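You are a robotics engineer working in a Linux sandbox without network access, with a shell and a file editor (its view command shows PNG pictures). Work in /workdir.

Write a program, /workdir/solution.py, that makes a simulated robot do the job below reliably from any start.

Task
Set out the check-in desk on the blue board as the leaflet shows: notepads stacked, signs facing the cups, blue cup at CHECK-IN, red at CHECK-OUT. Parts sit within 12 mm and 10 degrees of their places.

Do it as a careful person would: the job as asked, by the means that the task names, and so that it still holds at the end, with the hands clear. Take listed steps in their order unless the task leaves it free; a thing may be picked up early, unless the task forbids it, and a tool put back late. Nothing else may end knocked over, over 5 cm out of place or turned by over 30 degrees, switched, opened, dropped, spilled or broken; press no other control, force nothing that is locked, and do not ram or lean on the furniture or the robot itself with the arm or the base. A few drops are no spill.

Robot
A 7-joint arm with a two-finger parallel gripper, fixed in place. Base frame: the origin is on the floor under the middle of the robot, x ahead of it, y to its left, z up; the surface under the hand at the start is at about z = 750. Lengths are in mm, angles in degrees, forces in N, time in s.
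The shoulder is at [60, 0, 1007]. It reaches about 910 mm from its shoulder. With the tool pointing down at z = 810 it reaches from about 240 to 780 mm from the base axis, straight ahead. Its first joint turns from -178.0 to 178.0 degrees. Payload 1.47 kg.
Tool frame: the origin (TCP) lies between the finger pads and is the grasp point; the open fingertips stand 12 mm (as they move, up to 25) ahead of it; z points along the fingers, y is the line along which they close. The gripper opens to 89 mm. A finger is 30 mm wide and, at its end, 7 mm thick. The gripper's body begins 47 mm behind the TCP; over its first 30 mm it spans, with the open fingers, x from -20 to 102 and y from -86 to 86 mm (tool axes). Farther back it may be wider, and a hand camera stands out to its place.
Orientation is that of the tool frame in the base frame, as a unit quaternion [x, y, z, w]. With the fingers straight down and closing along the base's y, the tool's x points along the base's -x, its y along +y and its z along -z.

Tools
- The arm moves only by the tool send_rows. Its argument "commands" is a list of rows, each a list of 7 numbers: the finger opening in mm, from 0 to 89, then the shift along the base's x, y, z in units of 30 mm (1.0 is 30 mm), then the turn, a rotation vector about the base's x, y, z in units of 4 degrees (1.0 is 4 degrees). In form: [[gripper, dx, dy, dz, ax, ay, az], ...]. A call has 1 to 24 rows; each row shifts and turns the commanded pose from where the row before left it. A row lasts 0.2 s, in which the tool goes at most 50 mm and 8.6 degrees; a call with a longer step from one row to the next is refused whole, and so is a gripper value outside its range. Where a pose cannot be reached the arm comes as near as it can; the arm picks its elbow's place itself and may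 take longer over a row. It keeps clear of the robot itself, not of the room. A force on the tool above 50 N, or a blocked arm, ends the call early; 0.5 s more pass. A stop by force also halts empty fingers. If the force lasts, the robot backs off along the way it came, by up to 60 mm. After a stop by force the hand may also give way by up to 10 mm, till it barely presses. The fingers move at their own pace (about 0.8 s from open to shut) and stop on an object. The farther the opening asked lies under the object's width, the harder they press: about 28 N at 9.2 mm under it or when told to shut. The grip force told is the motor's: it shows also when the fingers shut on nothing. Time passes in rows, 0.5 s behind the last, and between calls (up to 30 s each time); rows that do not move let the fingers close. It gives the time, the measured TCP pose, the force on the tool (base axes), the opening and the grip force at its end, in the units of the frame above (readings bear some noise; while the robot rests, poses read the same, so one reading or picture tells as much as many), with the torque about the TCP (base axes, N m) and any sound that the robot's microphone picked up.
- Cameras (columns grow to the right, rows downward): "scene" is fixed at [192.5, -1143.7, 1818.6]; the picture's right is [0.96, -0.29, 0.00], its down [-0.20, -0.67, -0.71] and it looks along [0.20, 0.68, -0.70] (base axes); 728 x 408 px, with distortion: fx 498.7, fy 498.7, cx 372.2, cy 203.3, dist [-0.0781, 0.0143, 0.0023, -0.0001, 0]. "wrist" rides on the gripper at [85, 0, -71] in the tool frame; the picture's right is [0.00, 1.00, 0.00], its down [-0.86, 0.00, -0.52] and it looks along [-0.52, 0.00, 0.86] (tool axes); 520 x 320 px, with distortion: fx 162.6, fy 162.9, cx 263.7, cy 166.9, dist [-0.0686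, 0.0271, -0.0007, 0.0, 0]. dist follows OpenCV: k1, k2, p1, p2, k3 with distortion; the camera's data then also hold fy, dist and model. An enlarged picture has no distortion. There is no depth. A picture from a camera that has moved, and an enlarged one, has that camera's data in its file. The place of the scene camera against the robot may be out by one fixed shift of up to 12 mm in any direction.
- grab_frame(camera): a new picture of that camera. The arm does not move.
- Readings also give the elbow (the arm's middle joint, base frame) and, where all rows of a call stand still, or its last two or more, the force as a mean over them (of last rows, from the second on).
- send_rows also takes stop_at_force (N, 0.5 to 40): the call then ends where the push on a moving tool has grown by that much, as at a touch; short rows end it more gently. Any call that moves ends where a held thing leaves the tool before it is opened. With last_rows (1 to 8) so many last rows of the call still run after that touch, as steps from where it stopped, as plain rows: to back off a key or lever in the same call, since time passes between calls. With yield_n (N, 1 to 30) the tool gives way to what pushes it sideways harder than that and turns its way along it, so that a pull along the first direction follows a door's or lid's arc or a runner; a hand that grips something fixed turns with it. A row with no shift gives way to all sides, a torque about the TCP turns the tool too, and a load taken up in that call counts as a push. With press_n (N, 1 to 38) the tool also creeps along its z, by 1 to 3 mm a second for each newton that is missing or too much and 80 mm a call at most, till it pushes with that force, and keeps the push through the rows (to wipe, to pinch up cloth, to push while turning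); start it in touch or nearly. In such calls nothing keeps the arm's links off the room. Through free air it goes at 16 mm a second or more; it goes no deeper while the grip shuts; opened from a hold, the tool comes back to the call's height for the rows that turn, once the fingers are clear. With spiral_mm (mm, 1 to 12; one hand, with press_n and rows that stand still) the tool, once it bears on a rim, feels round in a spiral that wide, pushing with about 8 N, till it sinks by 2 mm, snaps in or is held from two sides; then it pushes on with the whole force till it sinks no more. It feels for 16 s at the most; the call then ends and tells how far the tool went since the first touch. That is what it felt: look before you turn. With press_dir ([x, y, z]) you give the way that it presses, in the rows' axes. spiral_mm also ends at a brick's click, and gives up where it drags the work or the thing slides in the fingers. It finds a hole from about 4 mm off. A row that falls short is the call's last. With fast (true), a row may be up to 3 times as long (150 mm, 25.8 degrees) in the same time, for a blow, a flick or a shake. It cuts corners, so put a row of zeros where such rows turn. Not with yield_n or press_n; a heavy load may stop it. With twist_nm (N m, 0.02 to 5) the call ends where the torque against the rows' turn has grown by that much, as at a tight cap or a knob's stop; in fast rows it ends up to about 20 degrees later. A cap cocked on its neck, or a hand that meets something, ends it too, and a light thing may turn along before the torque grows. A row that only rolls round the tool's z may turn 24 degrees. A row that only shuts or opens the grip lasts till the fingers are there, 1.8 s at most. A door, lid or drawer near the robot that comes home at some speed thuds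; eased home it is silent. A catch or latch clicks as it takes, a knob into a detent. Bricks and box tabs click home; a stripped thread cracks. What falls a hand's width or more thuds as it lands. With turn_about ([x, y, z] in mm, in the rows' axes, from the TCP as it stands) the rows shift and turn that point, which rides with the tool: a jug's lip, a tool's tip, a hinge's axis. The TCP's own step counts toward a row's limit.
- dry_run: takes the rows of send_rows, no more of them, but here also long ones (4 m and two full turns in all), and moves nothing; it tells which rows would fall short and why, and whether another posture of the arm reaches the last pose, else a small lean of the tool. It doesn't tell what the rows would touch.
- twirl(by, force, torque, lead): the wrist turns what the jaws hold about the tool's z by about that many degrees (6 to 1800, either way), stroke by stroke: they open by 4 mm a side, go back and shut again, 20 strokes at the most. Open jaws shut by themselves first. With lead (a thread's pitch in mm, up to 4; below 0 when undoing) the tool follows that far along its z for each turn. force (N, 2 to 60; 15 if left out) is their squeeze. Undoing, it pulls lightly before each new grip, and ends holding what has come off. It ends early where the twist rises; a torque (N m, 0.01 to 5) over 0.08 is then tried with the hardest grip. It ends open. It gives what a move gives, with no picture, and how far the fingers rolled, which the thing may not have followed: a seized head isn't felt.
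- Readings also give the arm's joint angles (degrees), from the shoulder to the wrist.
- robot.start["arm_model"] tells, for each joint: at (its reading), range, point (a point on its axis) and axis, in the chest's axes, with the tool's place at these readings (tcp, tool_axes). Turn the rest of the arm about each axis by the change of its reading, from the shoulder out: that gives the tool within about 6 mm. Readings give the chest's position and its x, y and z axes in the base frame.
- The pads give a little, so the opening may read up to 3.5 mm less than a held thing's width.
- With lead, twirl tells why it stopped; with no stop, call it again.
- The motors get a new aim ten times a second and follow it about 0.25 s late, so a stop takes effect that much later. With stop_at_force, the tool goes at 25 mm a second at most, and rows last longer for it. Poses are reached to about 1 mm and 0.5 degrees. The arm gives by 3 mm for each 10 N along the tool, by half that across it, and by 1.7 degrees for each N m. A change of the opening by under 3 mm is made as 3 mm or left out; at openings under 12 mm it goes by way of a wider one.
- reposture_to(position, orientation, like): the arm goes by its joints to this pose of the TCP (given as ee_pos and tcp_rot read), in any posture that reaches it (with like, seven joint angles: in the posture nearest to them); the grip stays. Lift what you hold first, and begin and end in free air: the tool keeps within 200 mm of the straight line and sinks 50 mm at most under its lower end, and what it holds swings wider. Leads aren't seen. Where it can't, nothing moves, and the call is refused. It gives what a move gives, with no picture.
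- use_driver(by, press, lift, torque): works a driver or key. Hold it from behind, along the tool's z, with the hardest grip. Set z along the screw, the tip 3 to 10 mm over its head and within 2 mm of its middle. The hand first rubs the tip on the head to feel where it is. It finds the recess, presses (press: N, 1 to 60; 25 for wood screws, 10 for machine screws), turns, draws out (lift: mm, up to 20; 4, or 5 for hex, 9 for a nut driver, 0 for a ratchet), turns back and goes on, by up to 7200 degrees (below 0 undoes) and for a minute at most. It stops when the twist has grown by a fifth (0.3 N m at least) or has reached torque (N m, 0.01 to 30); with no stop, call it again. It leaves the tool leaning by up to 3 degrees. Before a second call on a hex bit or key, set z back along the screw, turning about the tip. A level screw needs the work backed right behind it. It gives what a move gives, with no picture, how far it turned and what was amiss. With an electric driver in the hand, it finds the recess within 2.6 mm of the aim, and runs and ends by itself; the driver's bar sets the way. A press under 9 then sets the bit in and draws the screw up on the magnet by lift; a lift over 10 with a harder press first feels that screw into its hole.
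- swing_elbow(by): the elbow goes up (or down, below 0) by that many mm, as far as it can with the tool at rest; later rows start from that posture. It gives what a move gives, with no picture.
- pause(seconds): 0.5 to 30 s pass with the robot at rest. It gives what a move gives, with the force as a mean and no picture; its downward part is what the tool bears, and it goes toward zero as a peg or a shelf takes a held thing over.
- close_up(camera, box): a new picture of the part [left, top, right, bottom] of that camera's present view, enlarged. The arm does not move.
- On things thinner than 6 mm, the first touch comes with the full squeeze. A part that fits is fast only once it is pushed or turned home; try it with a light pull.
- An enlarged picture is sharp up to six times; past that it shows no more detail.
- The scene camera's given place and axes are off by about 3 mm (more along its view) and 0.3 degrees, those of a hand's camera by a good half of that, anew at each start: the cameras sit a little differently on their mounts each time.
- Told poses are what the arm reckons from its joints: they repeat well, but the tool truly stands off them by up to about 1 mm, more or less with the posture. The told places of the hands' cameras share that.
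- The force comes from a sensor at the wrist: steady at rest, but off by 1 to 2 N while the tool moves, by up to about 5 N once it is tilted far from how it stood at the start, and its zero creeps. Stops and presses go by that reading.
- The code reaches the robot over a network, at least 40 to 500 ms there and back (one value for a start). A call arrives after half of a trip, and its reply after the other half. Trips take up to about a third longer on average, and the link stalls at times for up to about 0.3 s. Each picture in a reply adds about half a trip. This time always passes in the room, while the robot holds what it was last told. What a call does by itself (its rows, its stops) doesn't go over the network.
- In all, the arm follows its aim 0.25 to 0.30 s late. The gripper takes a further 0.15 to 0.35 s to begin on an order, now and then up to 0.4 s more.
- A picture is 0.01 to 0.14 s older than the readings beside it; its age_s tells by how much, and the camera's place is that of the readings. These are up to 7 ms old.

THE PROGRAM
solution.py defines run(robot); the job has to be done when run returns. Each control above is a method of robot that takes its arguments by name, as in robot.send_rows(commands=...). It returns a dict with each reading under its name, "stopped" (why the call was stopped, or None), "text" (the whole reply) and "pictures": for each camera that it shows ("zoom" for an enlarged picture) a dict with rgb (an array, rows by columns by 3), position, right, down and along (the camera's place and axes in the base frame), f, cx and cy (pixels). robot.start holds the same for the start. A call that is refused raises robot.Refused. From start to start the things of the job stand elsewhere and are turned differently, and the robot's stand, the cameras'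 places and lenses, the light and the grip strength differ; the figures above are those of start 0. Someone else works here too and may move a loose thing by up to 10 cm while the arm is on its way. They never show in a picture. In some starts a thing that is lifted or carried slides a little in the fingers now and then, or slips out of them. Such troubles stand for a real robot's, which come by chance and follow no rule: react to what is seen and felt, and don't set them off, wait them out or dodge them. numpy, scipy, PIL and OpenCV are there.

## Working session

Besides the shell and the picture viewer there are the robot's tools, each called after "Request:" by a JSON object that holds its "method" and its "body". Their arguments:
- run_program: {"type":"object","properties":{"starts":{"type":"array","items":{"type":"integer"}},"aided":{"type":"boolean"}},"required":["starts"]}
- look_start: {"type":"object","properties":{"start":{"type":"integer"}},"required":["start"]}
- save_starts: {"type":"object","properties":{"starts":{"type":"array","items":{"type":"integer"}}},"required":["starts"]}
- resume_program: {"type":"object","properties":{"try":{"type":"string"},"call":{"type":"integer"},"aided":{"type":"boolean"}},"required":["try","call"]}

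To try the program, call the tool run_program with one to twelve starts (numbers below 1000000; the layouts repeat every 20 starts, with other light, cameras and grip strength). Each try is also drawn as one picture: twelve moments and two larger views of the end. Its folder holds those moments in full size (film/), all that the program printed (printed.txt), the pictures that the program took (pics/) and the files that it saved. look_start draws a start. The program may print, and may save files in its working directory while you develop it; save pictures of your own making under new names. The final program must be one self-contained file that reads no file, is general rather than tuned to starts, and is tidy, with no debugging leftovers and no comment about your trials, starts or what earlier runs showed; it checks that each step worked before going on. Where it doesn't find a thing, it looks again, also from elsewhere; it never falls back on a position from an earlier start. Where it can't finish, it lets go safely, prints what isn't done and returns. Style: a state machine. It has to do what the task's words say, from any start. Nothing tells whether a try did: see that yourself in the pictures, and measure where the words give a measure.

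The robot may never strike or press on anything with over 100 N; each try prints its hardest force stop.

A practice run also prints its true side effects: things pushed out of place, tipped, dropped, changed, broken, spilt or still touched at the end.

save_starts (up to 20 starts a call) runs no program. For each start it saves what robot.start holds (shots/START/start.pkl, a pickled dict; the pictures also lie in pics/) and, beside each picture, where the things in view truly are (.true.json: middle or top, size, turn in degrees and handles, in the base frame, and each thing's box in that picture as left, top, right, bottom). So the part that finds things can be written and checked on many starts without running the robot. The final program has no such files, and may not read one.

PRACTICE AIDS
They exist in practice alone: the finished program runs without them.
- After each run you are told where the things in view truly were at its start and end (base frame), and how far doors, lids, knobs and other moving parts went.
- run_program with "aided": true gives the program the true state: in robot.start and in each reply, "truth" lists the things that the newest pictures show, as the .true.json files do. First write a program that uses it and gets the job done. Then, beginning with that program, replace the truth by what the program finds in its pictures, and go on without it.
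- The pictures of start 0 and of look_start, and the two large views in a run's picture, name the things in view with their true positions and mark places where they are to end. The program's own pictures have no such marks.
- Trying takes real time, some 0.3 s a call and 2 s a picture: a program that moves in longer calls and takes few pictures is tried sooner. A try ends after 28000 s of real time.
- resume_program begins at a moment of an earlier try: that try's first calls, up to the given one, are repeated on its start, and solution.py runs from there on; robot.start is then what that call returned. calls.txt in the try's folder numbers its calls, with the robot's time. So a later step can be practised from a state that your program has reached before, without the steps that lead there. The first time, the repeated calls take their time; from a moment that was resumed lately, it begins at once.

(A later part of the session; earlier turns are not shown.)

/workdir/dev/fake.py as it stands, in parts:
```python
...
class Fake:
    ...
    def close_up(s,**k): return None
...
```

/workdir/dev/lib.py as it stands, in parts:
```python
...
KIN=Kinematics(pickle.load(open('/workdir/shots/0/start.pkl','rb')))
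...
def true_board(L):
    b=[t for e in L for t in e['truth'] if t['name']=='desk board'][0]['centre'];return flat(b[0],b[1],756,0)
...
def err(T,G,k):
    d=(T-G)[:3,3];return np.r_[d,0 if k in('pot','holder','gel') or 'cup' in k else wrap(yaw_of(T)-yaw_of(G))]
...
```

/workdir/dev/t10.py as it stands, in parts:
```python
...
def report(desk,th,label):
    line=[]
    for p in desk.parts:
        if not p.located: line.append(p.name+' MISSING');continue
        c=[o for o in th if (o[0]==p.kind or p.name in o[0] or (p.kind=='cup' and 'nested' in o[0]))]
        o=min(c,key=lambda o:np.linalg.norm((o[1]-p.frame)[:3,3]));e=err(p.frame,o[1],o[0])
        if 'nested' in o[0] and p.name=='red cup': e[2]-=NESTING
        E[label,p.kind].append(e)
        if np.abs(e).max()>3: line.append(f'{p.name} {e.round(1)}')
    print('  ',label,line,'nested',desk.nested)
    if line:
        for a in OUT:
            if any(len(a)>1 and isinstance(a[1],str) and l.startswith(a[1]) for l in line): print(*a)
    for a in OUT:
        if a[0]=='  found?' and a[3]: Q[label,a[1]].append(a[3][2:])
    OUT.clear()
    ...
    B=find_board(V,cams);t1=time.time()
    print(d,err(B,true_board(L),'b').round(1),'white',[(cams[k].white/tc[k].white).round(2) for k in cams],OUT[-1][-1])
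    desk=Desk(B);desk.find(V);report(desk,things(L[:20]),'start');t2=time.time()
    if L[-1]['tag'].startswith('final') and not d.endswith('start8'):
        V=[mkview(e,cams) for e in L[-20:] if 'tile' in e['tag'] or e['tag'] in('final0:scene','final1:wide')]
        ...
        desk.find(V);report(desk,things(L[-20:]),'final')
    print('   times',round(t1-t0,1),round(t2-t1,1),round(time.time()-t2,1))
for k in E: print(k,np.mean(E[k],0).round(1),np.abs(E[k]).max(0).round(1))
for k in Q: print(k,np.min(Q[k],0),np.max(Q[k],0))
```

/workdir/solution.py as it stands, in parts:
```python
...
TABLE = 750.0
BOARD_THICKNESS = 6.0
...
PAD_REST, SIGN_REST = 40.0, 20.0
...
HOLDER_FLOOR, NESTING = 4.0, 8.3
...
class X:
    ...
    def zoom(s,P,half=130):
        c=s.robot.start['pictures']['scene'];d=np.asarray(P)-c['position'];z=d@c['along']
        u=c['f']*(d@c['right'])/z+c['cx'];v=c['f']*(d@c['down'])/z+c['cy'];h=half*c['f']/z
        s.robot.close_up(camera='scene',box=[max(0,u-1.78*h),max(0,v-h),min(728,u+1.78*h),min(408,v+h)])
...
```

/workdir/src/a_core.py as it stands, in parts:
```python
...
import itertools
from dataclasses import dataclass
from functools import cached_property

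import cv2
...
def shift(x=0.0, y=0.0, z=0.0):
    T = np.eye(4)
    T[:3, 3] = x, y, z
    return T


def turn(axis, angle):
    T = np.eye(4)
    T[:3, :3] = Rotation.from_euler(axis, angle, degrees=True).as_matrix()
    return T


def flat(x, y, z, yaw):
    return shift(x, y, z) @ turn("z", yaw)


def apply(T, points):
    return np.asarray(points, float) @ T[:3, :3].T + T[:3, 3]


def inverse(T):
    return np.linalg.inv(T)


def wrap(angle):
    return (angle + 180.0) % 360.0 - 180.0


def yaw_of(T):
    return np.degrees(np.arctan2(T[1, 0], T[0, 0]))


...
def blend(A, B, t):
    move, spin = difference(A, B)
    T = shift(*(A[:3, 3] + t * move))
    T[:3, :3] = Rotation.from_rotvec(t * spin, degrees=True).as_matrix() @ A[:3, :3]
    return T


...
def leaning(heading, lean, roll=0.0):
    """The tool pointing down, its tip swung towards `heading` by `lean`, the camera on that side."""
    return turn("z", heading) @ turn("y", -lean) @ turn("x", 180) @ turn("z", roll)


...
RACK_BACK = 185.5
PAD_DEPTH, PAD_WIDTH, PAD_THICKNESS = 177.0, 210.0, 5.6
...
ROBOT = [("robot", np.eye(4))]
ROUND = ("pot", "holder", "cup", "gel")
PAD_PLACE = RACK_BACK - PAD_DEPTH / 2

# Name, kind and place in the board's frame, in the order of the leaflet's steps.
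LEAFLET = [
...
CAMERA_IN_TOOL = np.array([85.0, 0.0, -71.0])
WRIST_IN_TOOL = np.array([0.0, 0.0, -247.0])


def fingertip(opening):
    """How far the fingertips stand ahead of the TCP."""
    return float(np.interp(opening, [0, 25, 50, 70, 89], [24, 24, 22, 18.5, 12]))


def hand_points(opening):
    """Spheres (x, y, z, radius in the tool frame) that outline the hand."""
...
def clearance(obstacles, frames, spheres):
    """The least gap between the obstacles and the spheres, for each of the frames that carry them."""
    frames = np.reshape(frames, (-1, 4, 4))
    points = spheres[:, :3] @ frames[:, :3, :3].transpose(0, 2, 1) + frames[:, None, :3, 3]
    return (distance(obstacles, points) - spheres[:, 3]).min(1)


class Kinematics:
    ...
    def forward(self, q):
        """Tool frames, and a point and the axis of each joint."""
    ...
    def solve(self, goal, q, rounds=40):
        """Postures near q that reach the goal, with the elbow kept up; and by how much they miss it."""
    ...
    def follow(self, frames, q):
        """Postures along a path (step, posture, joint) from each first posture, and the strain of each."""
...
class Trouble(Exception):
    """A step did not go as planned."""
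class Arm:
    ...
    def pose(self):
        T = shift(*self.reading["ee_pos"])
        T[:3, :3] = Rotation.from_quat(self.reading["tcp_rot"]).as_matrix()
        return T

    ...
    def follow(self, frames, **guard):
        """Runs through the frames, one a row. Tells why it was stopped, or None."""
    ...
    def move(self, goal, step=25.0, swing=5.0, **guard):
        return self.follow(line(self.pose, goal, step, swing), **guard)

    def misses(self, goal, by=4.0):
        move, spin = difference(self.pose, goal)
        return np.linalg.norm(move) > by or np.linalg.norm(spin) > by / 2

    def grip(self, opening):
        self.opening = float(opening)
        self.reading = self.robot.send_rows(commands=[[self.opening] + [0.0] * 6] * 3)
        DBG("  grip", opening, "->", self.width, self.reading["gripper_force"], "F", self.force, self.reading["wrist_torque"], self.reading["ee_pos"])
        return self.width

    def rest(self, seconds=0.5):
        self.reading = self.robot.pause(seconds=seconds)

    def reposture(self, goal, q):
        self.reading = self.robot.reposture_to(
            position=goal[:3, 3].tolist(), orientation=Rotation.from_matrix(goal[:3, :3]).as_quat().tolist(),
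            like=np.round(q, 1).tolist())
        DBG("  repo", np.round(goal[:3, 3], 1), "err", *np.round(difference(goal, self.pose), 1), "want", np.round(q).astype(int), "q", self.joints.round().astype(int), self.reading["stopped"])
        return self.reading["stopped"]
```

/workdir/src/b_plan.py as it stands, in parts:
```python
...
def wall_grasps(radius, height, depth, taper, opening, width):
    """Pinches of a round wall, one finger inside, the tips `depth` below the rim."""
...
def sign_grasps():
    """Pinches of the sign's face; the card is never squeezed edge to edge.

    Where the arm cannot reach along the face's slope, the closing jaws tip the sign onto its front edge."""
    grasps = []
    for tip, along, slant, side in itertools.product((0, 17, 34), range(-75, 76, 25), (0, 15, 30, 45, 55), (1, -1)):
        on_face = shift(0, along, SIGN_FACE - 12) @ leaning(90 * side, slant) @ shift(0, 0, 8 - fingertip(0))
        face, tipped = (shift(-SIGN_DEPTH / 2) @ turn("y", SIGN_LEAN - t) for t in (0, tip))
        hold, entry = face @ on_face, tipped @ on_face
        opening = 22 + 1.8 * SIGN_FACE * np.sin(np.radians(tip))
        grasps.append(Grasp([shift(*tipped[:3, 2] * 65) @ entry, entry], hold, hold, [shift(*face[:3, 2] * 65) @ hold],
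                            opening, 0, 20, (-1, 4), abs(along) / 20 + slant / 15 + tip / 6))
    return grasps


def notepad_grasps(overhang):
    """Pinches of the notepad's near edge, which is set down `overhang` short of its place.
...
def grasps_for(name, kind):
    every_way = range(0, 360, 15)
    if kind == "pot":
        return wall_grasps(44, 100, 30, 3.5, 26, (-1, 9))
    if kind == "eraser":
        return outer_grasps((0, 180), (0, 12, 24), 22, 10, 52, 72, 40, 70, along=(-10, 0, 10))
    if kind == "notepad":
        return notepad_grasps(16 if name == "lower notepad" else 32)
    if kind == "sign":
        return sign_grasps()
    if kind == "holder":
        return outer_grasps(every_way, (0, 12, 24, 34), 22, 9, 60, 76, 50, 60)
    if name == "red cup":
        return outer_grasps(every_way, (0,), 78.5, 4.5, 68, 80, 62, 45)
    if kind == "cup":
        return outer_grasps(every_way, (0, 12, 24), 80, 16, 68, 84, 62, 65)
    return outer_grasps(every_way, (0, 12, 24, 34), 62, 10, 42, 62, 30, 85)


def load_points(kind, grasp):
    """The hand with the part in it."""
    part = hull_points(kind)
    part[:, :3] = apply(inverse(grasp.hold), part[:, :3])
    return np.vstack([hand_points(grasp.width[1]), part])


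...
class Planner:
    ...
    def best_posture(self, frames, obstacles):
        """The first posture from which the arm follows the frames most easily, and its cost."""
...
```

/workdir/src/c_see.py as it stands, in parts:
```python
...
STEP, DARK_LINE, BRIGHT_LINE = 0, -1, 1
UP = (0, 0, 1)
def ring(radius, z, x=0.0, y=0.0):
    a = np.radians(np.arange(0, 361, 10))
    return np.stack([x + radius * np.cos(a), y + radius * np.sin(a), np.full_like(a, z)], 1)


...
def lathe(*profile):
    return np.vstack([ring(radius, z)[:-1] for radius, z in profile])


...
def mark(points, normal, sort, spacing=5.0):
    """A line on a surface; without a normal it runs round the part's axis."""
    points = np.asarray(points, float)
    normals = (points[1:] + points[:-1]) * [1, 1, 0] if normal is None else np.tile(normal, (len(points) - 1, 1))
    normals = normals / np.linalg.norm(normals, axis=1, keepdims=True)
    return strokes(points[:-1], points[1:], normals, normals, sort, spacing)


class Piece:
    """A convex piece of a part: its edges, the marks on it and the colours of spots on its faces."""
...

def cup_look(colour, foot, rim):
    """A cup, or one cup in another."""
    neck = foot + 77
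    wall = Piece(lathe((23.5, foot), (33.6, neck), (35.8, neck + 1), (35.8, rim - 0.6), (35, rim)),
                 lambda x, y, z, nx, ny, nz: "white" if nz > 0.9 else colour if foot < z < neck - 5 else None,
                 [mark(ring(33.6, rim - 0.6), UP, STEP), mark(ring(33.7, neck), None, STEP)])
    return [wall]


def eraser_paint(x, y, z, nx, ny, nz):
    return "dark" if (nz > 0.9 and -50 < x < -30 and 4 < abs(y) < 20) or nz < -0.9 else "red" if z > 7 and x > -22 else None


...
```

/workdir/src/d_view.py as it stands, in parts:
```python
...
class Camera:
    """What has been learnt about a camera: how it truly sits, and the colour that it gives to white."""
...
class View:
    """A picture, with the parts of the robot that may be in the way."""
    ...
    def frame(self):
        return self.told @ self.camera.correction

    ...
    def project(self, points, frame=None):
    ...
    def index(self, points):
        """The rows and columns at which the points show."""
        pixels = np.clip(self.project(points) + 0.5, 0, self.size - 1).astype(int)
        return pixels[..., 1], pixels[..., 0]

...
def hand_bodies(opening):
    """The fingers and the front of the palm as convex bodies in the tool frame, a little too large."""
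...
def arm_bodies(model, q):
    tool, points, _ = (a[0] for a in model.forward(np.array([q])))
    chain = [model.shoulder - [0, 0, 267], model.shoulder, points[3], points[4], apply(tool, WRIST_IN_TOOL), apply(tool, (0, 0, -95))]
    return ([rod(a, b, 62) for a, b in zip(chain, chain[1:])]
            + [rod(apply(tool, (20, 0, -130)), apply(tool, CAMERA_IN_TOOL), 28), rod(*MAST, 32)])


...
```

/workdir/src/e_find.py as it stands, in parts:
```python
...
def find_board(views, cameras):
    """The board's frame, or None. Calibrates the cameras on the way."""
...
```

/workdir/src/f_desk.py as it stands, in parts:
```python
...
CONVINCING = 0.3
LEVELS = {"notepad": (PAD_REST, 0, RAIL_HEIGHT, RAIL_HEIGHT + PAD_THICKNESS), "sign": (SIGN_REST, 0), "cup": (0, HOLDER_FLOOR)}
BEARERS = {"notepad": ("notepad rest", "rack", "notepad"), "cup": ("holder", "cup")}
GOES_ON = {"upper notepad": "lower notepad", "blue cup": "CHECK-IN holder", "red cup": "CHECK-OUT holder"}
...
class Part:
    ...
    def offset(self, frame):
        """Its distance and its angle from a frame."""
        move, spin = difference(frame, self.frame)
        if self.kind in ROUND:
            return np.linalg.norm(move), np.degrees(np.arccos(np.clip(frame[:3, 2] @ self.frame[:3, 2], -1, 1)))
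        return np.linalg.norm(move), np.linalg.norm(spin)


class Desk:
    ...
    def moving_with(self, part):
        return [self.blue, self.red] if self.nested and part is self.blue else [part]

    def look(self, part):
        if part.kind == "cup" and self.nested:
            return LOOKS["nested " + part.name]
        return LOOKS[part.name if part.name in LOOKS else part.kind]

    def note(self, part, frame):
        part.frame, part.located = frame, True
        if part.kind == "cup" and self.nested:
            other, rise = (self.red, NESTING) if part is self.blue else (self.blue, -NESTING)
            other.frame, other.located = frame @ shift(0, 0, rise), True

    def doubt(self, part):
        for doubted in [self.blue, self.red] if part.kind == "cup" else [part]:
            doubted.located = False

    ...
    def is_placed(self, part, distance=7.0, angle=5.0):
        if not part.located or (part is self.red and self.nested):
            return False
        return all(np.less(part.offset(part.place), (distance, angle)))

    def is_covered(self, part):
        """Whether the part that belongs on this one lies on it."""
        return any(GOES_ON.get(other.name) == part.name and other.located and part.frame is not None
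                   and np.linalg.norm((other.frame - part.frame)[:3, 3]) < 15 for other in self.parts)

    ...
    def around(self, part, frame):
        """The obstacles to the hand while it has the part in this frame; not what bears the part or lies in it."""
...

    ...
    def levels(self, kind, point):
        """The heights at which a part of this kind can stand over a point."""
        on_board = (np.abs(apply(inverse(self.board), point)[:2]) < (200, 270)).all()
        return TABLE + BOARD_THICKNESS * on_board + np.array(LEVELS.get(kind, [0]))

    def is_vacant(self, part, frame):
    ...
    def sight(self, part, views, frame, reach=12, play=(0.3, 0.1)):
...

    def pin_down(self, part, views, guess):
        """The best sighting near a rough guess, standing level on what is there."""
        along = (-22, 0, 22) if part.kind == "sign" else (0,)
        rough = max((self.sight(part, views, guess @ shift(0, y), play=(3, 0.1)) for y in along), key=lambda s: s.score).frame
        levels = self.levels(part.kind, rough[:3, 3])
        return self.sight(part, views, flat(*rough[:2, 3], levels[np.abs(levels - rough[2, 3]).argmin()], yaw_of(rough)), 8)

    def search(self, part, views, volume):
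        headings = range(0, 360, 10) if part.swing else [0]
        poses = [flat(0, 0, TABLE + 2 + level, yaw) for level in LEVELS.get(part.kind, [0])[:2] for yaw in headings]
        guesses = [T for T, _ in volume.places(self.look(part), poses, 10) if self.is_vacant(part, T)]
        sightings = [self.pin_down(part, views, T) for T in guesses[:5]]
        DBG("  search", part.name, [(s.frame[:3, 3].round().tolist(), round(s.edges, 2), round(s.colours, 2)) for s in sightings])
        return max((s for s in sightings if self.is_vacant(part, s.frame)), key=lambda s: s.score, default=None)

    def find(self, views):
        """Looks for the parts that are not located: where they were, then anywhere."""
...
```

```bash
cd /workdir; python3 - <<'EOF'
p='src/c_see.py';s=open(p).read()
a=s.index("def cup_look");b=s.index("def eraser_paint")
s=s[:a]+'''def cup_look(colour, foot, rim):
    """A cup, or one cup in another."""
    return [Piece(lathe((23.5, foot), (33.6, foot + 78)), lambda x, y, z, *normal: colour if foot < z < foot + 72 else None),
            Piece(lathe((35.8, foot + 78.5), (35.8, rim), (35, rim + 0.8)), lambda *spot: None,
                  [mark(ring(34.75, rim - 0.3), UP, BRIGHT_LINE), mark(ring(33.5, rim), UP, STEP)])]


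'''+s[b:]
open(p,'w').write(s)
p='src/f_desk.py';s=open(p).read()
s=s.replace(''', "sign": (SIGN_REST, 0), "cup": (0, HOLDER_FLOOR)}''',''', "sign": (SIGN_REST, 0)}''')
s=s.replace('''        return TABLE + BOARD_THICKNESS * on_board + np.array(LEVELS.get(kind, [0]))
''','''        in_holder = kind == "cup" and any(part.kind == "holder" and part.located and np.linalg.norm(part.frame[:2, 3] - point[:2]) < 15
                                          for part in self.parts)
        return TABLE + BOARD_THICKNESS * on_board + HOLDER_FLOOR * in_holder + np.array(LEVELS.get(kind, [0]))
''')
a=s.index("    def pin_down");b=s.index("    def search")
s=s[:a]+'''    def pin_down(self, part, views, guess):
        """The best sighting near a rough guess, standing level on what is there."""
        rough = self.sight(part, views, guess, play=(3, 0.1)).frame
        levels = self.levels(part.kind, rough[:3, 3])
        best = self.sight(part, views, flat(*rough[:2, 3], levels[np.abs(levels - rough[2, 3]).argmin()], yaw_of(rough)), 8)
        if part.kind == "sign" and best.score > CONVINCING / 3:
            along = [self.sight(part, views, best.frame @ shift(0, y)) for y in (-40, -20, 20, 40)]
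            best = max([best] + along, key=lambda sighting: sighting.score)
        return best

'''+s[b:]
open(p,'w').write(s)
p='dev/t10.py';s=open(p).read()
s=s.replace("""    if line:
        for a in OUT:
            if any(len(a)>1 and isinstance(a[1],str) and l.startswith(a[1]) for l in line): print(*a)
""","")
s=s.replace("""print(d,err(B,true_board(L),'b').round(1),'white',[(cams[k].white/tc[k].white).round(2) for k in cams],OUT[-1][-1])""","print(d,err(B,true_board(L),'b').round(1),OUT[-1][-1],end='')")
s=s.replace("if L[-1]['tag'].startswith('final') and not d.endswith('start8'):","if 0:").replace("    print('   times',round(t1-t0,1),round(t2-t1,1),round(time.time()-t2,1))\n","")
s=s.replace("for k in Q: print(k,np.min(Q[k],0),np.max(Q[k],0))","print({k[1]:round(float(min(a[0]*a[1] for a in Q[k])),2) for k in Q},time.time()-t0)")
open(p,'w').write(s)
EOF
cd dev; python3 t10.py 0 > f1.txt & python3 t10.py 1 > f2.txt; wait; cat f1.txt f2.txt
```

```text
010_start1 [-0.4 -1.5 -0.  -0.1] 0.82   start [] nested True
010_start19 [-0.  -0.7 -0.  -0.1] 0.83   start [] nested True
011_start3 [-0.1  0.8 -0.   0.1] 0.83   start [] nested True
011_start4 [-0.  -0.3 -0.  -0.1] 0.83   start [] nested True
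011_start6 [-0.7 -2.3 -0.  -0.4] 0.8   start ['CHECK-IN sign [-2.3 -3.6 -0.3  0. ]', 'CHECK-OUT sign [ 1.6 -4.4 -0.6 -0.3]', 'CHECK-IN holder [-0.1 -3.7  0.2  0. ]', 'CHECK-OUT holder [-0.5 -4.3  0.   0. ]', 'blue cup [ 1.1 -3.9  0.2  0. ]', 'red cup [ 1.1 -3.9  0.2  0. ]', 'hand gel [-1.7 -3.3 -0.3  0. ]'] nested True
011_start8 [-0.2 -1.1 -0.  -0.1] 0.84   start [] nested True
('start', 'pot') [-0.7 -0.7  0.   0. ] [2.5 2.4 0.2 0. ]
('start', 'eraser') [-0.7 -1.   0.   0.2] [1.5 2.8 0.4 1.3]
('start', 'notepad') [-0.8 -0.7 -0.5 -0.4] [2.4 2.1 0.8 0.8]
('start', 'sign') [-0.1 -1.1 -0.2 -0.1] [2.3 4.4 0.6 0.4]
('start', 'holder') [-0.2 -1.2  0.2  0. ] [0.8 4.3 0.4 0. ]
('start', 'cup') [ 0.3 -1.2  0.4  0. ] [1.1 3.9 0.9 0. ]
('start', 'gel') [-0.6 -0.8 -0.   0. ] [1.7 3.3 0.3 0. ]
{'pen pot': 0.56, 'eraser': 0.47, 'lower notepad': 0.66, 'upper notepad': 0.65, 'CHECK-IN sign': 0.54, 'CHECK-OUT sign': 0.49, 'CHECK-IN holder': 0.52, 'CHECK-OUT holder': 0.48, 'hand gel': 0.39, 'blue cup': 0.47, 'red cup': 0.04} 21.12318778038025
010_start12 [-1.2 -0.8 -0.  -0.1] 0.83   start [] nested True
010_start2 [-0.6  0.8 -0.   0. ] 0.8   start [] nested True
011_start32 [ 0.9 -0.9 -0.  -0.1] 0.81   start [] nested True
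011_start5 [-0.1 -1.4  0.  -0.2] 0.84   start [] nested True
011_start7 [-0.8 -0.1 -0.   0. ] 0.82   start [] nested True
011_start9 [-0.8  0.2 -0.  -0. ] 0.83   start [] nested True
('start', 'pot') [-0.9 -0.2 -0.2  0. ] [1.9 1.4 0.4 0. ]
('start', 'eraser') [-1.2 -0.6  0.1 -0. ] [2.2 1.8 0.5 0.7]
('start', 'notepad') [-1.6 -0.7 -0.3 -0.2] [2.  1.3 0.7 0.3]
('start', 'sign') [-0.7 -0.3 -0.1 -0.1] [1.8 1.8 0.8 0.4]
('start', 'holder') [-0.5 -0.5  0.2  0. ] [1.7 2.1 0.5 0. ]
('start', 'cup') [-0.3 -0.5  0.5  0. ] [1.2 2.3 0.8 0. ]
('start', 'gel') [-0.5 -0.3 -0.2  0. ] [1.5 1.6 0.3 0. ]
{'pen pot': 0.5, 'eraser': 0.45, 'lower notepad': 0.66, 'upper notepad': 0.66, 'CHECK-IN sign': 0.5, 'CHECK-OUT sign': 0.49, 'CHECK-IN holder': 0.53, 'CHECK-OUT holder': 0.42, 'red cup': 0.01, 'hand gel': 0.34, 'blue cup': 0.44} 20.424188375473022
```

```bash
cd /workdir; cat > src/g_job.py <<'EOF'


# --------------------------------------------------------------------------
# Taking pictures
# --------------------------------------------------------------------------

# Bearing and radius round the shoulder, height, lean and roll of the tool.
SURVEY = [(35, 290, 1010, 0, 180), (-40, 290, 1010, 0, 180), (-50, 400, 1060, 30, 0),
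          (-8, 560, 1050, 15, 0), (-8, 400, 1070, 35, 0), (40, 400, 1060, 30, 0)]
SECOND_SURVEY = [(60, 380, 1100, 25, 0), (15, 490, 1080, 25, 0), (-30, 490, 1080, 25, 0),
                 (-70, 380, 1100, 25, 0), (-5, 270, 1060, 0, 180)]


class Eyes:
    def __init__(self, robot, arm):
        self.robot, self.arm = robot, arm
        self.cameras = {name: Camera(np.eye(4), np.ones(3, np.float32)) for name in MOUNT_PLAY}
        self.whole = {name: View(robot.start["pictures"][name], camera, []) for name, camera in self.cameras.items()}
        self.mount = inverse(arm.pose) @ self.whole["wrist"].told

    def enlarged(self, name, low, high):
        picture = self.robot.close_up(camera=name, box=np.r_[low, high].tolist())["pictures"]["zoom"]
        bodies = [apply(self.arm.pose, body) for body in hand_bodies(self.arm.width)]
        if name == "scene":
            bodies += arm_bodies(self.arm.model, self.arm.joints)
        return View(picture, self.cameras[name], bodies)

    def view_of(self, name, points):
        """An enlarged picture that takes in the points."""
        whole = self.whole[name]
        frame = self.arm.pose @ self.mount if name == "wrist" else whole.told
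        pixels = np.clip(whole.project(points, frame @ whole.camera.correction), 0, whole.size)
        low, high = pixels.min(0), pixels.max(0)
        half = np.clip(((high - low) / whole.size).max(), 1 / 6, 1) * whole.size / 2
        middle = np.clip((low + high) / 2, half, whole.size - half)
        return self.enlarged(name, middle - half, middle + half)

    def close_look(self, look, frame):
        corners = apply(frame, np.vstack([piece.corners for piece in look]))
        points = np.vstack([corners + offset for offset in 18 * np.vstack([np.eye(3), -np.eye(3)])[[0, 1, 3, 4]]])
        return [self.view_of(name, points) for name in self.cameras]

    def sweep(self):
        """What the hand's camera sees beyond the fingers, in three enlarged pictures."""
        size = self.whole["wrist"].size
        return [self.enlarged("wrist", size * (left, 0.08), size * (left + 0.54, 0.62)) for left in (0, 0.23, 0.46)]

    def overview(self):
        return self.view_of("scene", np.array(list(itertools.product((200, 820), (-680, 520), (TABLE, TABLE + 100)))))


# --------------------------------------------------------------------------
# The job
# --------------------------------------------------------------------------

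MAX_TRIES, MAX_SEARCHES, MAX_TROUBLES = 5, 8, 25


class State(Enum):
    SURVEY, CHOOSE, SEARCH, APPROACH, TAKE, CARRY, SET_DOWN, PUSH, VERIFY, RECOVER, INSPECT, FINISH, END = range(13)


class Job:
    """Each state is the method of its name, and returns the next state."""

    def __init__(self, robot):
        self.robot = robot
        self.arm = Arm(robot)
        self.eyes = Eyes(robot, self.arm)
        self.planner = Planner(self.arm.model)
        self.desk = self.part = self.plan = None
        self.holding = False
        self.inspected = False
        self.way_back = []     # frames that lead the empty hand out from among the parts
        self.troubles = 0

    def run(self):
        state = State.SURVEY
        while state is not State.END:
            DBG("STATE", state.name, self.part and self.part.name, self.arm.reading["time"])
            try:
                state = getattr(self, state.name.lower())()
            except (Trouble, self.robot.Refused) as trouble:
                print(f"{state.name.lower()}: {trouble}")
                self.troubles += 1
                state = State.RECOVER if self.troubles < MAX_TROUBLES else State.END if state is State.FINISH else State.FINISH
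        self.report()

    # Moves

    def go(self, goal, step=25.0, swing=5.0, **guard):
        stopped = self.arm.move(goal, step, swing, **guard)
        if stopped or self.arm.misses(goal):
            raise Trouble(stopped or "a pose is out of reach")

    def rise(self, height):
        """Goes straight up till the hand is over the height, or as far as the arm reaches."""
        lowest = apply(self.arm.pose, hand_points(self.arm.width)[:, :3])[:, 2].min()
        for rise in np.arange(height - lowest, 0, -20):
            goal = shift(0, 0, rise) @ self.arm.pose
            if self.arm.model.solve(goal, [self.arm.joints], 15)[1][0] < 2:
                return self.go(goal, 35)

    def travel(self, goal, posture):
        """Takes the empty hand to a frame in a given posture."""
        arm = self.arm
        obstacles = self.desk.obstacles() if self.desk else [("floor", shift(0, 0, TABLE + 120))]
        route = self.planner.route(arm.pose, arm.joints, goal, posture, hand_points(arm.opening), obstacles)
        if route is None:
            raise Trouble("there is no free way")
        rise, postures, _ = route
        if rise:
            self.go(shift(0, 0, rise) @ arm.pose, 40)
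        for last in postures:
            for q in np.linspace(arm.joints, last, int(np.abs(last - arm.joints).max() / 60) + 2)[1:]:
                frames = arm.model.forward(np.linspace(arm.joints, q, 16)[1:])[0]
                try:
                    stopped = arm.reposture(frames[-1], q)
                except self.robot.Refused:
                    stopped = arm.follow(frames)
                if stopped:
                    raise Trouble(stopped)
        self.go(goal, 30)

    def reach(self, goal):
        posture, _ = self.planner.best_posture([goal], self.desk.obstacles() if self.desk else [])
        if posture is None:
            raise Trouble("a pose is out of reach")
        self.travel(goal, posture)

    # Looking

    def look_from(self, viewpoints):
        self.rise(TABLE + 150)
        views = []
        for bearing, radius, height, lean, roll in viewpoints:
            self.reach(flat(*self.arm.model.shoulder[:2], height, bearing) @ shift(radius) @ leaning(0, lean, roll))
            views += self.eyes.sweep()
        return views + [self.eyes.overview()]

    def viewpoints_over(self, point):
        bearing, radius = self.arm.model.bearing(point), np.linalg.norm((point - self.arm.model.shoulder)[:2])
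        if radius < 500:
            return [(bearing + aside, np.clip(radius - 50, 270, 420), 1020, 0, 180) for aside in (-16, 16)]
        return [(bearing + aside, np.clip(radius - 140, 380, 540), 1060, 25, 0) for aside in (-12, 12)]

    def confirm(self, part, within=15.0):
        """Looks at the part from where the hand is. If it is not about where it should be, it counts as lost."""
        sighting = self.desk.sight(part, self.eyes.close_look(self.desk.look(part), part.frame), part.frame, 10)
        DBG("  confirm", part.name, sighting.frame, round(sighting.edges, 2), round(sighting.colours, 2), round(sighting.coverage, 2), np.round(part.offset(sighting.frame), 1))
        if sighting.score < CONVINCING or part.offset(sighting.frame)[0] > within:
            self.desk.doubt(part)
            return False
        self.desk.note(part, sighting.frame)
        return True

    def grips(self):
        """Whether the readings tell of the planned part between the fingers."""
        low, high = self.plan.grasp.width
        return low < self.arm.width < high and self.arm.reading["gripper_force"] > 0.4

    # States

    def survey(self):
        views = []
        for viewpoints in (SURVEY, SECOND_SURVEY):
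            views += self.look_from(viewpoints)
            board = find_board(views, self.eyes.cameras)
            if board is not None:
                self.desk = Desk(board)
                self.desk.find(views)
                return State.CHOOSE
        return State.FINISH

    def choose(self):
        desk = self.desk
        if any(not part.located and part.searches < MAX_SEARCHES for part in desk.parts):
            return State.SEARCH
        for part in desk.parts:
            base = desk.part(GOES_ON.get(part.name))
            if part.located and part.tries < MAX_TRIES and not desk.is_placed(part) and (base is None or desk.is_placed(base, 10, 8)):
                self.part, self.inspected = part, False
                part.tries += 1
                return State.APPROACH
        return State.FINISH if self.inspected else State.INSPECT

    def search(self):
        missing = [part for part in self.desk.parts if not part.located and part.searches < MAX_SEARCHES]
        near = [self.viewpoints_over(part.frame[:3, 3]) for part in missing[:1] if part.frame is not None]
        views = []
        for viewpoints in near + [SURVEY, SECOND_SURVEY]:
            views += self.look_from(viewpoints)
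            self.desk.find(views)
            if all(part.located for part in missing):
                break
        for part in missing:
            part.searches += 1 if part.located else MAX_SEARCHES // 2
        return State.CHOOSE

    def approach(self):
        desk, part = self.desk, self.part
        target = desk.target(part)
        plans = self.planner.plans(part.kind, part.frame, target, grasps_for(part.name, part.kind), desk.around(part, part.frame),
                                   desk.around(part, target), desk.obstacles(desk.moving_with(part)))
        if not plans:
            part.tries = MAX_TRIES
            return State.CHOOSE
        self.plan = plans[0]
        self.arm.grip(self.plan.grasp.opening)
        self.travel(part.frame @ self.plan.grasp.way_in[0], self.plan.posture)
        return State.TAKE if self.confirm(part) else State.SEARCH

    def take(self):
        part, grasp = self.part, self.plan.grasp
        self.way_back = [part.frame @ grasp.way_in[0]]
        self.go(self.way_back[0])
        self.go(part.frame @ grasp.way_in[1], 10, stop_at_force=6)
        if not self.confirm(part, 5):
            raise Trouble(f"the {part.name} has moved")
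        for T in grasp.way_in[1:]:
            self.way_back.insert(0, self.arm.pose)
            self.go(part.frame @ T, 4, 2)
        self.arm.grip(grasp.squeeze)
        if not self.grips():
            raise Trouble(f"the fingers did not get the {part.name}")
        self.holding = True
        return State.CARRY

    def carry(self):
        desk, part, grasp = self.desk, self.part, self.plan.grasp
        self.way_back = []
        landing = desk.target(part) @ turn("z", self.plan.spin) @ grasp.landing
        self.go(shift(0, 0, 20) @ self.arm.pose, 5)
        way = self.planner.carry(self.arm.pose, landing, load_points(part.kind, grasp), desk.obstacles(desk.moving_with(part)))
        if way is None:
            raise Trouble("there is no free way")
        stopped = self.arm.follow(way)
        if stopped or not self.grips() or self.arm.misses(way[-1]):
            raise Trouble(stopped or f"the {part.name} did not come along")
        return State.SET_DOWN

    def set_down(self):
        desk, part, grasp = self.desk, self.part, self.plan.grasp
        goal = desk.target(part) @ turn("z", self.plan.spin)
        landing = goal @ grasp.landing
        if self.arm.pose[2, 3] > landing[2, 3] + 35:
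            self.go(shift(0, 0, 35) @ landing, 15)
        self.arm.move(shift(0, 0, -1) @ landing, 5, stop_at_force=3)
        if self.arm.pose[2, 3] > landing[2, 3] + (15 if part.kind == "cup" else 30):
            raise Trouble(f"the {part.name} touched down too early")
        self.arm.grip(grasp.release)
        self.holding = False
        if part is desk.red:
            desk.nested = False
        desk.note(part, goal)
        self.way_back = [goal @ T for T in grasp.way_out]
        self.back_out(5 if part.kind == "notepad" else 15)
        return State.PUSH if part.kind == "notepad" else State.VERIFY

    def back_out(self, step):
        while self.way_back:
            self.go(self.way_back.pop(0), step, 2.5)

    def push(self):
        """Slides a notepad home against the rack's back with both fingertips, which also squares it."""
        part, opening = self.part, 70
        home = part.place @ shift(-PAD_DEPTH / 2 - FINGER_WIDTH / 2, 0, fingertip(opening) - 3) @ leaning(0, 0)
        start = part.place @ shift(-OVERHANG[part.name] - 12) @ inverse(part.place) @ home
        self.reach(shift(0, 0, 100) @ start)
        self.arm.grip(opening)
        self.way_back = [shift(0, 0, 100) @ start]
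        self.go(shift(0, 0, 25) @ start)
        self.go(start, 10, stop_at_force=5)
        self.arm.move(blend(start, home, 1.1), 4, stop_at_force=4)
        self.way_back = [blend(self.arm.pose, start, 0.3), shift(0, 0, 100) @ blend(self.arm.pose, start, 0.3)]
        self.back_out(20)
        return State.VERIFY

    def verify(self):
        self.confirm(self.part)
        return State.CHOOSE

    def recover(self):
        if self.desk is None:
            return State.SURVEY
        if self.holding:
            self.let_go()
        elif self.way_back and self.plan:
            self.arm.grip(self.plan.grasp.opening)
        self.back_out(10)
        if self.part:
            self.desk.doubt(self.part)
        return State.CHOOSE

    def let_go(self):
        """Ends a carry that has failed: notes where the part fell, or puts it back."""
        part, grasp = self.part, self.plan.grasp
        self.holding = False
        self.arm.rest()
        if self.grips():
            origin = part.frame @ grasp.way_in[-1]
            self.arm.move(shift(0, 0, 25) @ self.arm.pose, 10)
            way = self.planner.carry(self.arm.pose, origin, load_points(part.kind, grasp), self.desk.obstacles(self.desk.moving_with(part)))
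            if way is not None and not self.arm.follow(way):
                self.arm.move(shift(0, 0, -1) @ origin, 5, stop_at_force=3)
                self.way_back = [part.frame @ T for T in grasp.way_in[-2::-1]]
            else:
                self.arm.move(shift(0, 0, TABLE - self.arm.pose[2, 3]) @ self.arm.pose, 5, stop_at_force=3)
        if not self.way_back:
            fallen = self.arm.pose @ inverse(grasp.hold)
            self.desk.note(part, flat(*fallen[:2, 3], self.desk.levels(part.kind, fallen[:3, 3]).min(), yaw_of(fallen)))
        self.arm.grip(grasp.opening)

    def inspect(self):
        views = self.look_from(SURVEY)
        for part in [part for part in self.desk.parts if not self.desk.is_covered(part)]:
            part.located = False
        self.desk.find(views)
        self.inspected = True
        return State.CHOOSE

    def finish(self):
        if self.holding:
            self.let_go()
        self.back_out(10)
        self.rise(TABLE + 200)
        return State.END

    def report(self):
        if self.desk is None:
            print("Nothing is done: the board was not found.")
            return
        undone = [part.name for part in self.desk.parts if not self.desk.is_placed(part, 12, 10)]
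        print("Not in place: " + ", ".join(undone) + "." if undone else "The desk is set out.")


def run(robot):
    Job(robot).run()
EOF
python3 - <<'EOF'
p='src/a_core.py';s=open(p).read()
s=s.replace("from dataclasses import dataclass\n","from dataclasses import dataclass\nfrom enum import Enum\n")
s=s.replace("WRIST_IN_TOOL = np.array([0.0, 0.0, -247.0])\n","WRIST_IN_TOOL = np.array([0.0, 0.0, -247.0])\nFINGER_WIDTH = 30.0\n")
s=s.replace("PAD_PLACE = RACK_BACK - PAD_DEPTH / 2\n","PAD_PLACE = RACK_BACK - PAD_DEPTH / 2\nOVERHANG = {\"lower notepad\": 16, \"upper notepad\": 32}   # how far short of its place each is set down\n")
open(p,'w').write(s)
p='src/b_plan.py';s=open(p).read()
s=s.replace('notepad_grasps(16 if name == "lower notepad" else 32)','notepad_grasps(OVERHANG[name])')
s=s.replace("opening, 0, 20, (-1, 4),","opening, 0, 20, (0.25, 4),").replace("wall_grasps(44, 100, 30, 3.5, 26, (-1, 9))","wall_grasps(44, 100, 30, 3.5, 26, (0.25, 10))")
open(p,'w').write(s)
EOF
cat > dev/harness.py <<'EOF'


# ---- development harness (never in the final file) ----
import pickle,traceback,time as _time
np.set_printoptions(suppress=True,linewidth=220)
TNAME={'pen pot':'mesh pen pot','eraser':'whiteboard eraser','lower notepad':'yellow notepad','upper notepad':'yellow notepad','CHECK-IN sign':'check-in sign','CHECK-OUT sign':'check-out sign','CHECK-IN holder':'cup holder','CHECK-OUT holder':'cup holder','blue cup':'blue paper cup','red cup':'red paper cup','hand gel':'hand gel'}
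H=dict(truth=[],log=[],job=None,state='')
def true_error(name,T):
    c=[t for ts in H['truth'][-20:][::-1] for t in ts if t['name']==TNAME[name]]
    if not c: return ''
    newest=[t for ts in H['truth'][-2:] for t in ts if t['name']==TNAME[name]]
    c=newest if newest and (name[-3:] not in('pad','der') or len({str(t['centre']) for t in newest})>1) else c
    t=min(c,key=lambda t:np.linalg.norm(np.r_[t['centre'][:2],t['foot_top_z'][0]]-T[:3,3]))
    yaw=0 if name[-3:] in('pot','der','cup','gel') else wrap(yaw_of(T)-t['yaw']-90*(name!='eraser'))
    return f"ERR {np.r_[T[:3,3]-np.r_[t['centre'][:2],t['foot_top_z'][0]],yaw].round(1)}"+(f" tilt {t['tilt']}" if t['tilt'] else '')
def DBG(*a):
    if a[0]=='STATE': H['state']=f'{a[1]} {a[2]}'
    if a[0]=='  confirm': a=a[:2]+(a[2][:3,3].round(1),)+a[3:]+(H['state'].split()[0],true_error(a[1],a[2]))
    if a[0]=='  found?' and a[3]: a=a+(true_error(a[1],flat(*a[3][0],a[3][1])),)
    print(' '.join(str(x) for x in a).replace('np.float64','').replace('array',''))
class Proxy:
    def __init__(s,r): s.r=r;s.start=r.start;s.Refused=r.Refused
    def __getattr__(s,k):
        def f(**kw):
            if k=='send_rows' and 'SABOTAGE' in globals(): kw=SABOTAGE(s.r,kw) or kw
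            out=getattr(s.r,k)(**kw)
            if k=='close_up':
                a=H['job'].arm;H['truth'].append(out.get('truth',[]))
                H['log'].append(dict(tag=H['state'],pic=out['pictures']['zoom'],truth=out.get('truth',[]),tool=a.pose,q=a.joints,width=a.width,time=a.reading['time'],cam=kw['camera']))
            return out
        return f
def run(robot):
    t0=_time.process_time();job=H['job']=Job(Proxy(robot))
    if 'PREPARE' in globals(): PREPARE(job)
    try: job.run()
    except Exception: print(traceback.format_exc())
    pickle.dump(dict(log=H['log'],board=job.desk and job.desk.board,cams={k:(c.correction,c.white) for k,c in job.eyes.cameras.items()}),open('log.pkl','wb'))
    print('cpu',round(_time.process_time()-t0),'pictures',len(H['log']),'time',job.arm.reading['time'])
    print(' '*2600)
EOF
cat > build.sh <<'EOF'
#!/bin/bash
# ./build.sh dev [extra files]  -> solution.py with harness;  ./build.sh final -> stripped
cd /workdir
if [ "$1" = dev ]; then shift; cat src/[a-g]_*.py dev/harness.py "$@" > solution.py
else cat src/[a-g]_*.py | grep -v '^ *DBG(' > solution.py; fi
python3 -m py_compile solution.py && wc -l solution.py
EOF
chmod +x build.sh; ./build.sh dev
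cd dev; python3 - <<'EOF'
from lib import *
P=Planner(KIN)
for v in SURVEY+SECOND_SURVEY+[(b,r,1020,0,180) for b in(-60,0,70) for r in(270,420)]+[(b,r,1060,25,0) for b in(-60,70) for r in(380,540)]:
    b,r,h,l,ro=v;T=flat(*KIN.shoulder[:2],h,b)@shift(r)@leaning(0,l,ro);q,c=P.best_posture([T],[]);print(v,q.round() if q is not None else None,round(c,1),clearance(ROBOT,T,hand_points(89)).round())
EOF
```

```text
1691 solution.py
(35, 290, 1010, 0, 180) [ 13. -40.  17. 142.  11.  76. 168.] 25.0 [113.]
(-40, 290, 1010, 0, 180) [-62. -40.  17. 142.  11.  76. 168.] 25.0 [113.]
(-50, 400, 1060, 30, 0) [-54. -38.   3. 146.   4.  42.  -3.] 0.9 [237.]
(-8, 560, 1050, 15, 0) [ -8.   4.  -0. 103.   0.  58.   0.] 0.0 [419.]
(-8, 400, 1070, 35, 0) [-13. -41.   4. 149.   6.  37.  -4.] 0.1 [228.]
(40, 400, 1060, 30, 0) [ 36. -38.   3. 146.   4.  42.  -3.] 0.1 [237.]
(60, 380, 1100, 25, 0) [ 56. -39.   3. 138.   3.  56.  -2.] 0.0 [225.]
(15, 490, 1080, 25, 0) [ 14. -17.   1. 124.   0.  47.  -0.] 0.0 [339.]
(-30, 490, 1080, 25, 0) [-31. -17.   1. 124.   0.  47.  -0.] 0.0 [339.]
(-70, 380, 1100, 25, 0) [-74. -39.   3. 138.   3.  56.  -2.] 0.0 [245.]
(-5, 270, 1060, 0, 180) [  21.  -44.  -17.  136.  -12.   86. -166.] 22.6 [114.]
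(-60, 270, 1020, 0, 180) [-84. -44.  17. 143.  12.  80. 167.] 23.2 [96.]
(-60, 420, 1020, 0, 180) None inf [243.]
(0, 270, 1020, 0, 180) [  24.  -44.  -17.  143.  -12.   80. -167.] 23.2 [96.]
(0, 420, 1020, 0, 180) None inf [243.]
(70, 270, 1020, 0, 180) [ 46. -44.  17. 143.  12.  80. 167.] 23.2 [96.]
(70, 420, 1020, 0, 180) None inf [243.]
(-60, 380, 1060, 25, 0) [-63. -39.   3. 144.   3.  50.  -2.] 0.0 [228.]
(-60, 540, 1060, 25, 0) [-60.  -6.   0. 118.   0.  44.   0.] 0.0 [380.]
(70, 380, 1060, 25, 0) [ 67. -39.   3. 144.   3.  50.  -2.] 0.0 [188.]
(70, 540, 1060, 25, 0) [ 70.  -6.   0. 118.   0.  44.   0.] 0.0 [306.]
```

```bash
cd /workdir; python3 - <<'EOF'
p='src/g_job.py';s=open(p).read()
s=s.replace("(35, 290, 1010, 0, 180), (-40, 290, 1010, 0, 180)","(25, 290, 1010, 0, -135), (-40, 290, 1010, 0, 135)").replace("(-5, 270, 1060, 0, 180)","(-15, 270, 1060, 0, 135)")
s=s.replace("[(bearing + aside, np.clip(radius - 50, 270, 420), 1020, 0, 180) for aside in (-16, 16)]","[(bearing + 10 * side, np.clip(radius - 50, 270, 420), 1020, 0, -135 * side) for side in (-1, 1)]")
s=s.replace("[(bearing + aside, np.clip(radius - 140, 380, 540), 1060, 25, 0) for aside in (-12, 12)]","[(bearing + 12 * side, np.clip(radius - 140, 380, 540), 1060, 25, 0) for side in (-1, 1)]")
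open(p,'w').write(s)
EOF
./build.sh dev
```

```text
1691 solution.py
```

Request:
{"method": "run_program", "body": {"starts": [40], "aided": true}}

```text
start 40: the program ran to its end; ended at 662 s after 426 calls; force stops 0; side effects: none; picture: runs/012_start40/film.png
truly, at the start (base frame, mm): mesh pen pot middle [509.0, -446.0, 800.0], turned -98.0 degrees; whiteboard eraser middle [535.0, 257.0, 769.0], turned -1.0 degrees; yellow notepad middle [321.0, 317.0, 792.0], turned -95.0 degrees; yellow notepad middle [335.0, -530.0, 792.0], turned -93.0 degrees; hand gel middle [715.0, -262.0, 802.0], turned -98.0 degrees; check-in sign middle [737.0, -454.0, 770.0], turned -163.0 degrees; check-out sign middle [729.0, 240.0, 770.0], turned -4.0 degrees; cup holder middle [708.0, -15.0, 765.0], turned -86.0 degrees; blue paper cup middle [706.0, 123.0, 790.0], turned -89.0 degrees; cup holder middle [692.0, -160.0, 765.0], turned -92.0 degrees; red paper cup middle [706.0, 123.0, 798.0], turned -89.0 degrees; left notepad cover middle [321.0, 316.0, 795.0], turned to -0.0 degrees (shut 0.0, open 182.0); check-out sign face middle [728.0, 222.0, 793.0], turned to -0.9 degrees (shut -55.0, open 60.0)
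truly, at the end (base frame, mm): mesh pen pot middle [559.0, 98.0, 806.0], turned -40.0 degrees; whiteboard eraser middle [562.0, -301.0, 775.0], turned 1.0 degrees; yellow notepad middle [543.0, -102.0, 782.0], turned -90.0 degrees; yellow notepad middle [542.0, -100.0, 788.0], turned -90.0 degrees; hand gel middle [305.0, -101.0, 808.0], turned -159.0 degrees; check-in sign middle [395.0, 50.0, 756.0], turned -90.0 degrees; check-out sign middle [391.0, -251.0, 756.0], turned -89.0 degrees; cup holder middle [304.0, 50.0, 771.0], turned -73.0 degrees; blue paper cup middle [304.0, 50.0, 800.0], turned -87.0 degrees; cup holder middle [304.0, -250.0, 771.0], turned -47.0 degrees; red paper cup middle [304.0, -250.0, 800.0], turned -143.0 degrees; notepad rest middle [321.0, 317.0, 770.0], turned -95.0 degrees; check-in sign face middle [377.0, 50.0, 779.0], turned to -1.0 degrees (shut -55.0, open 60.0)
truly, parts that move: left notepad cover turns from 0 (shut) to 182 (open) degrees: -0 at the start, -0 to -0 on the way, -0 at the end; check-out sign face turns from -55 (shut) to 60 (open) degrees: -0.9 at the start, -1.6 to 6 on the way, -0.4 at the end; right notepad cover turns from 0 (shut) to 182 (open) degrees: -0 at the start, -0 to -0 on the way, -0 at the end; check-in sign face turns from -55 (shut) to 60 (open) degrees: -0.9 at the start, -2.2 to 5 on the way, -1 at the end
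```

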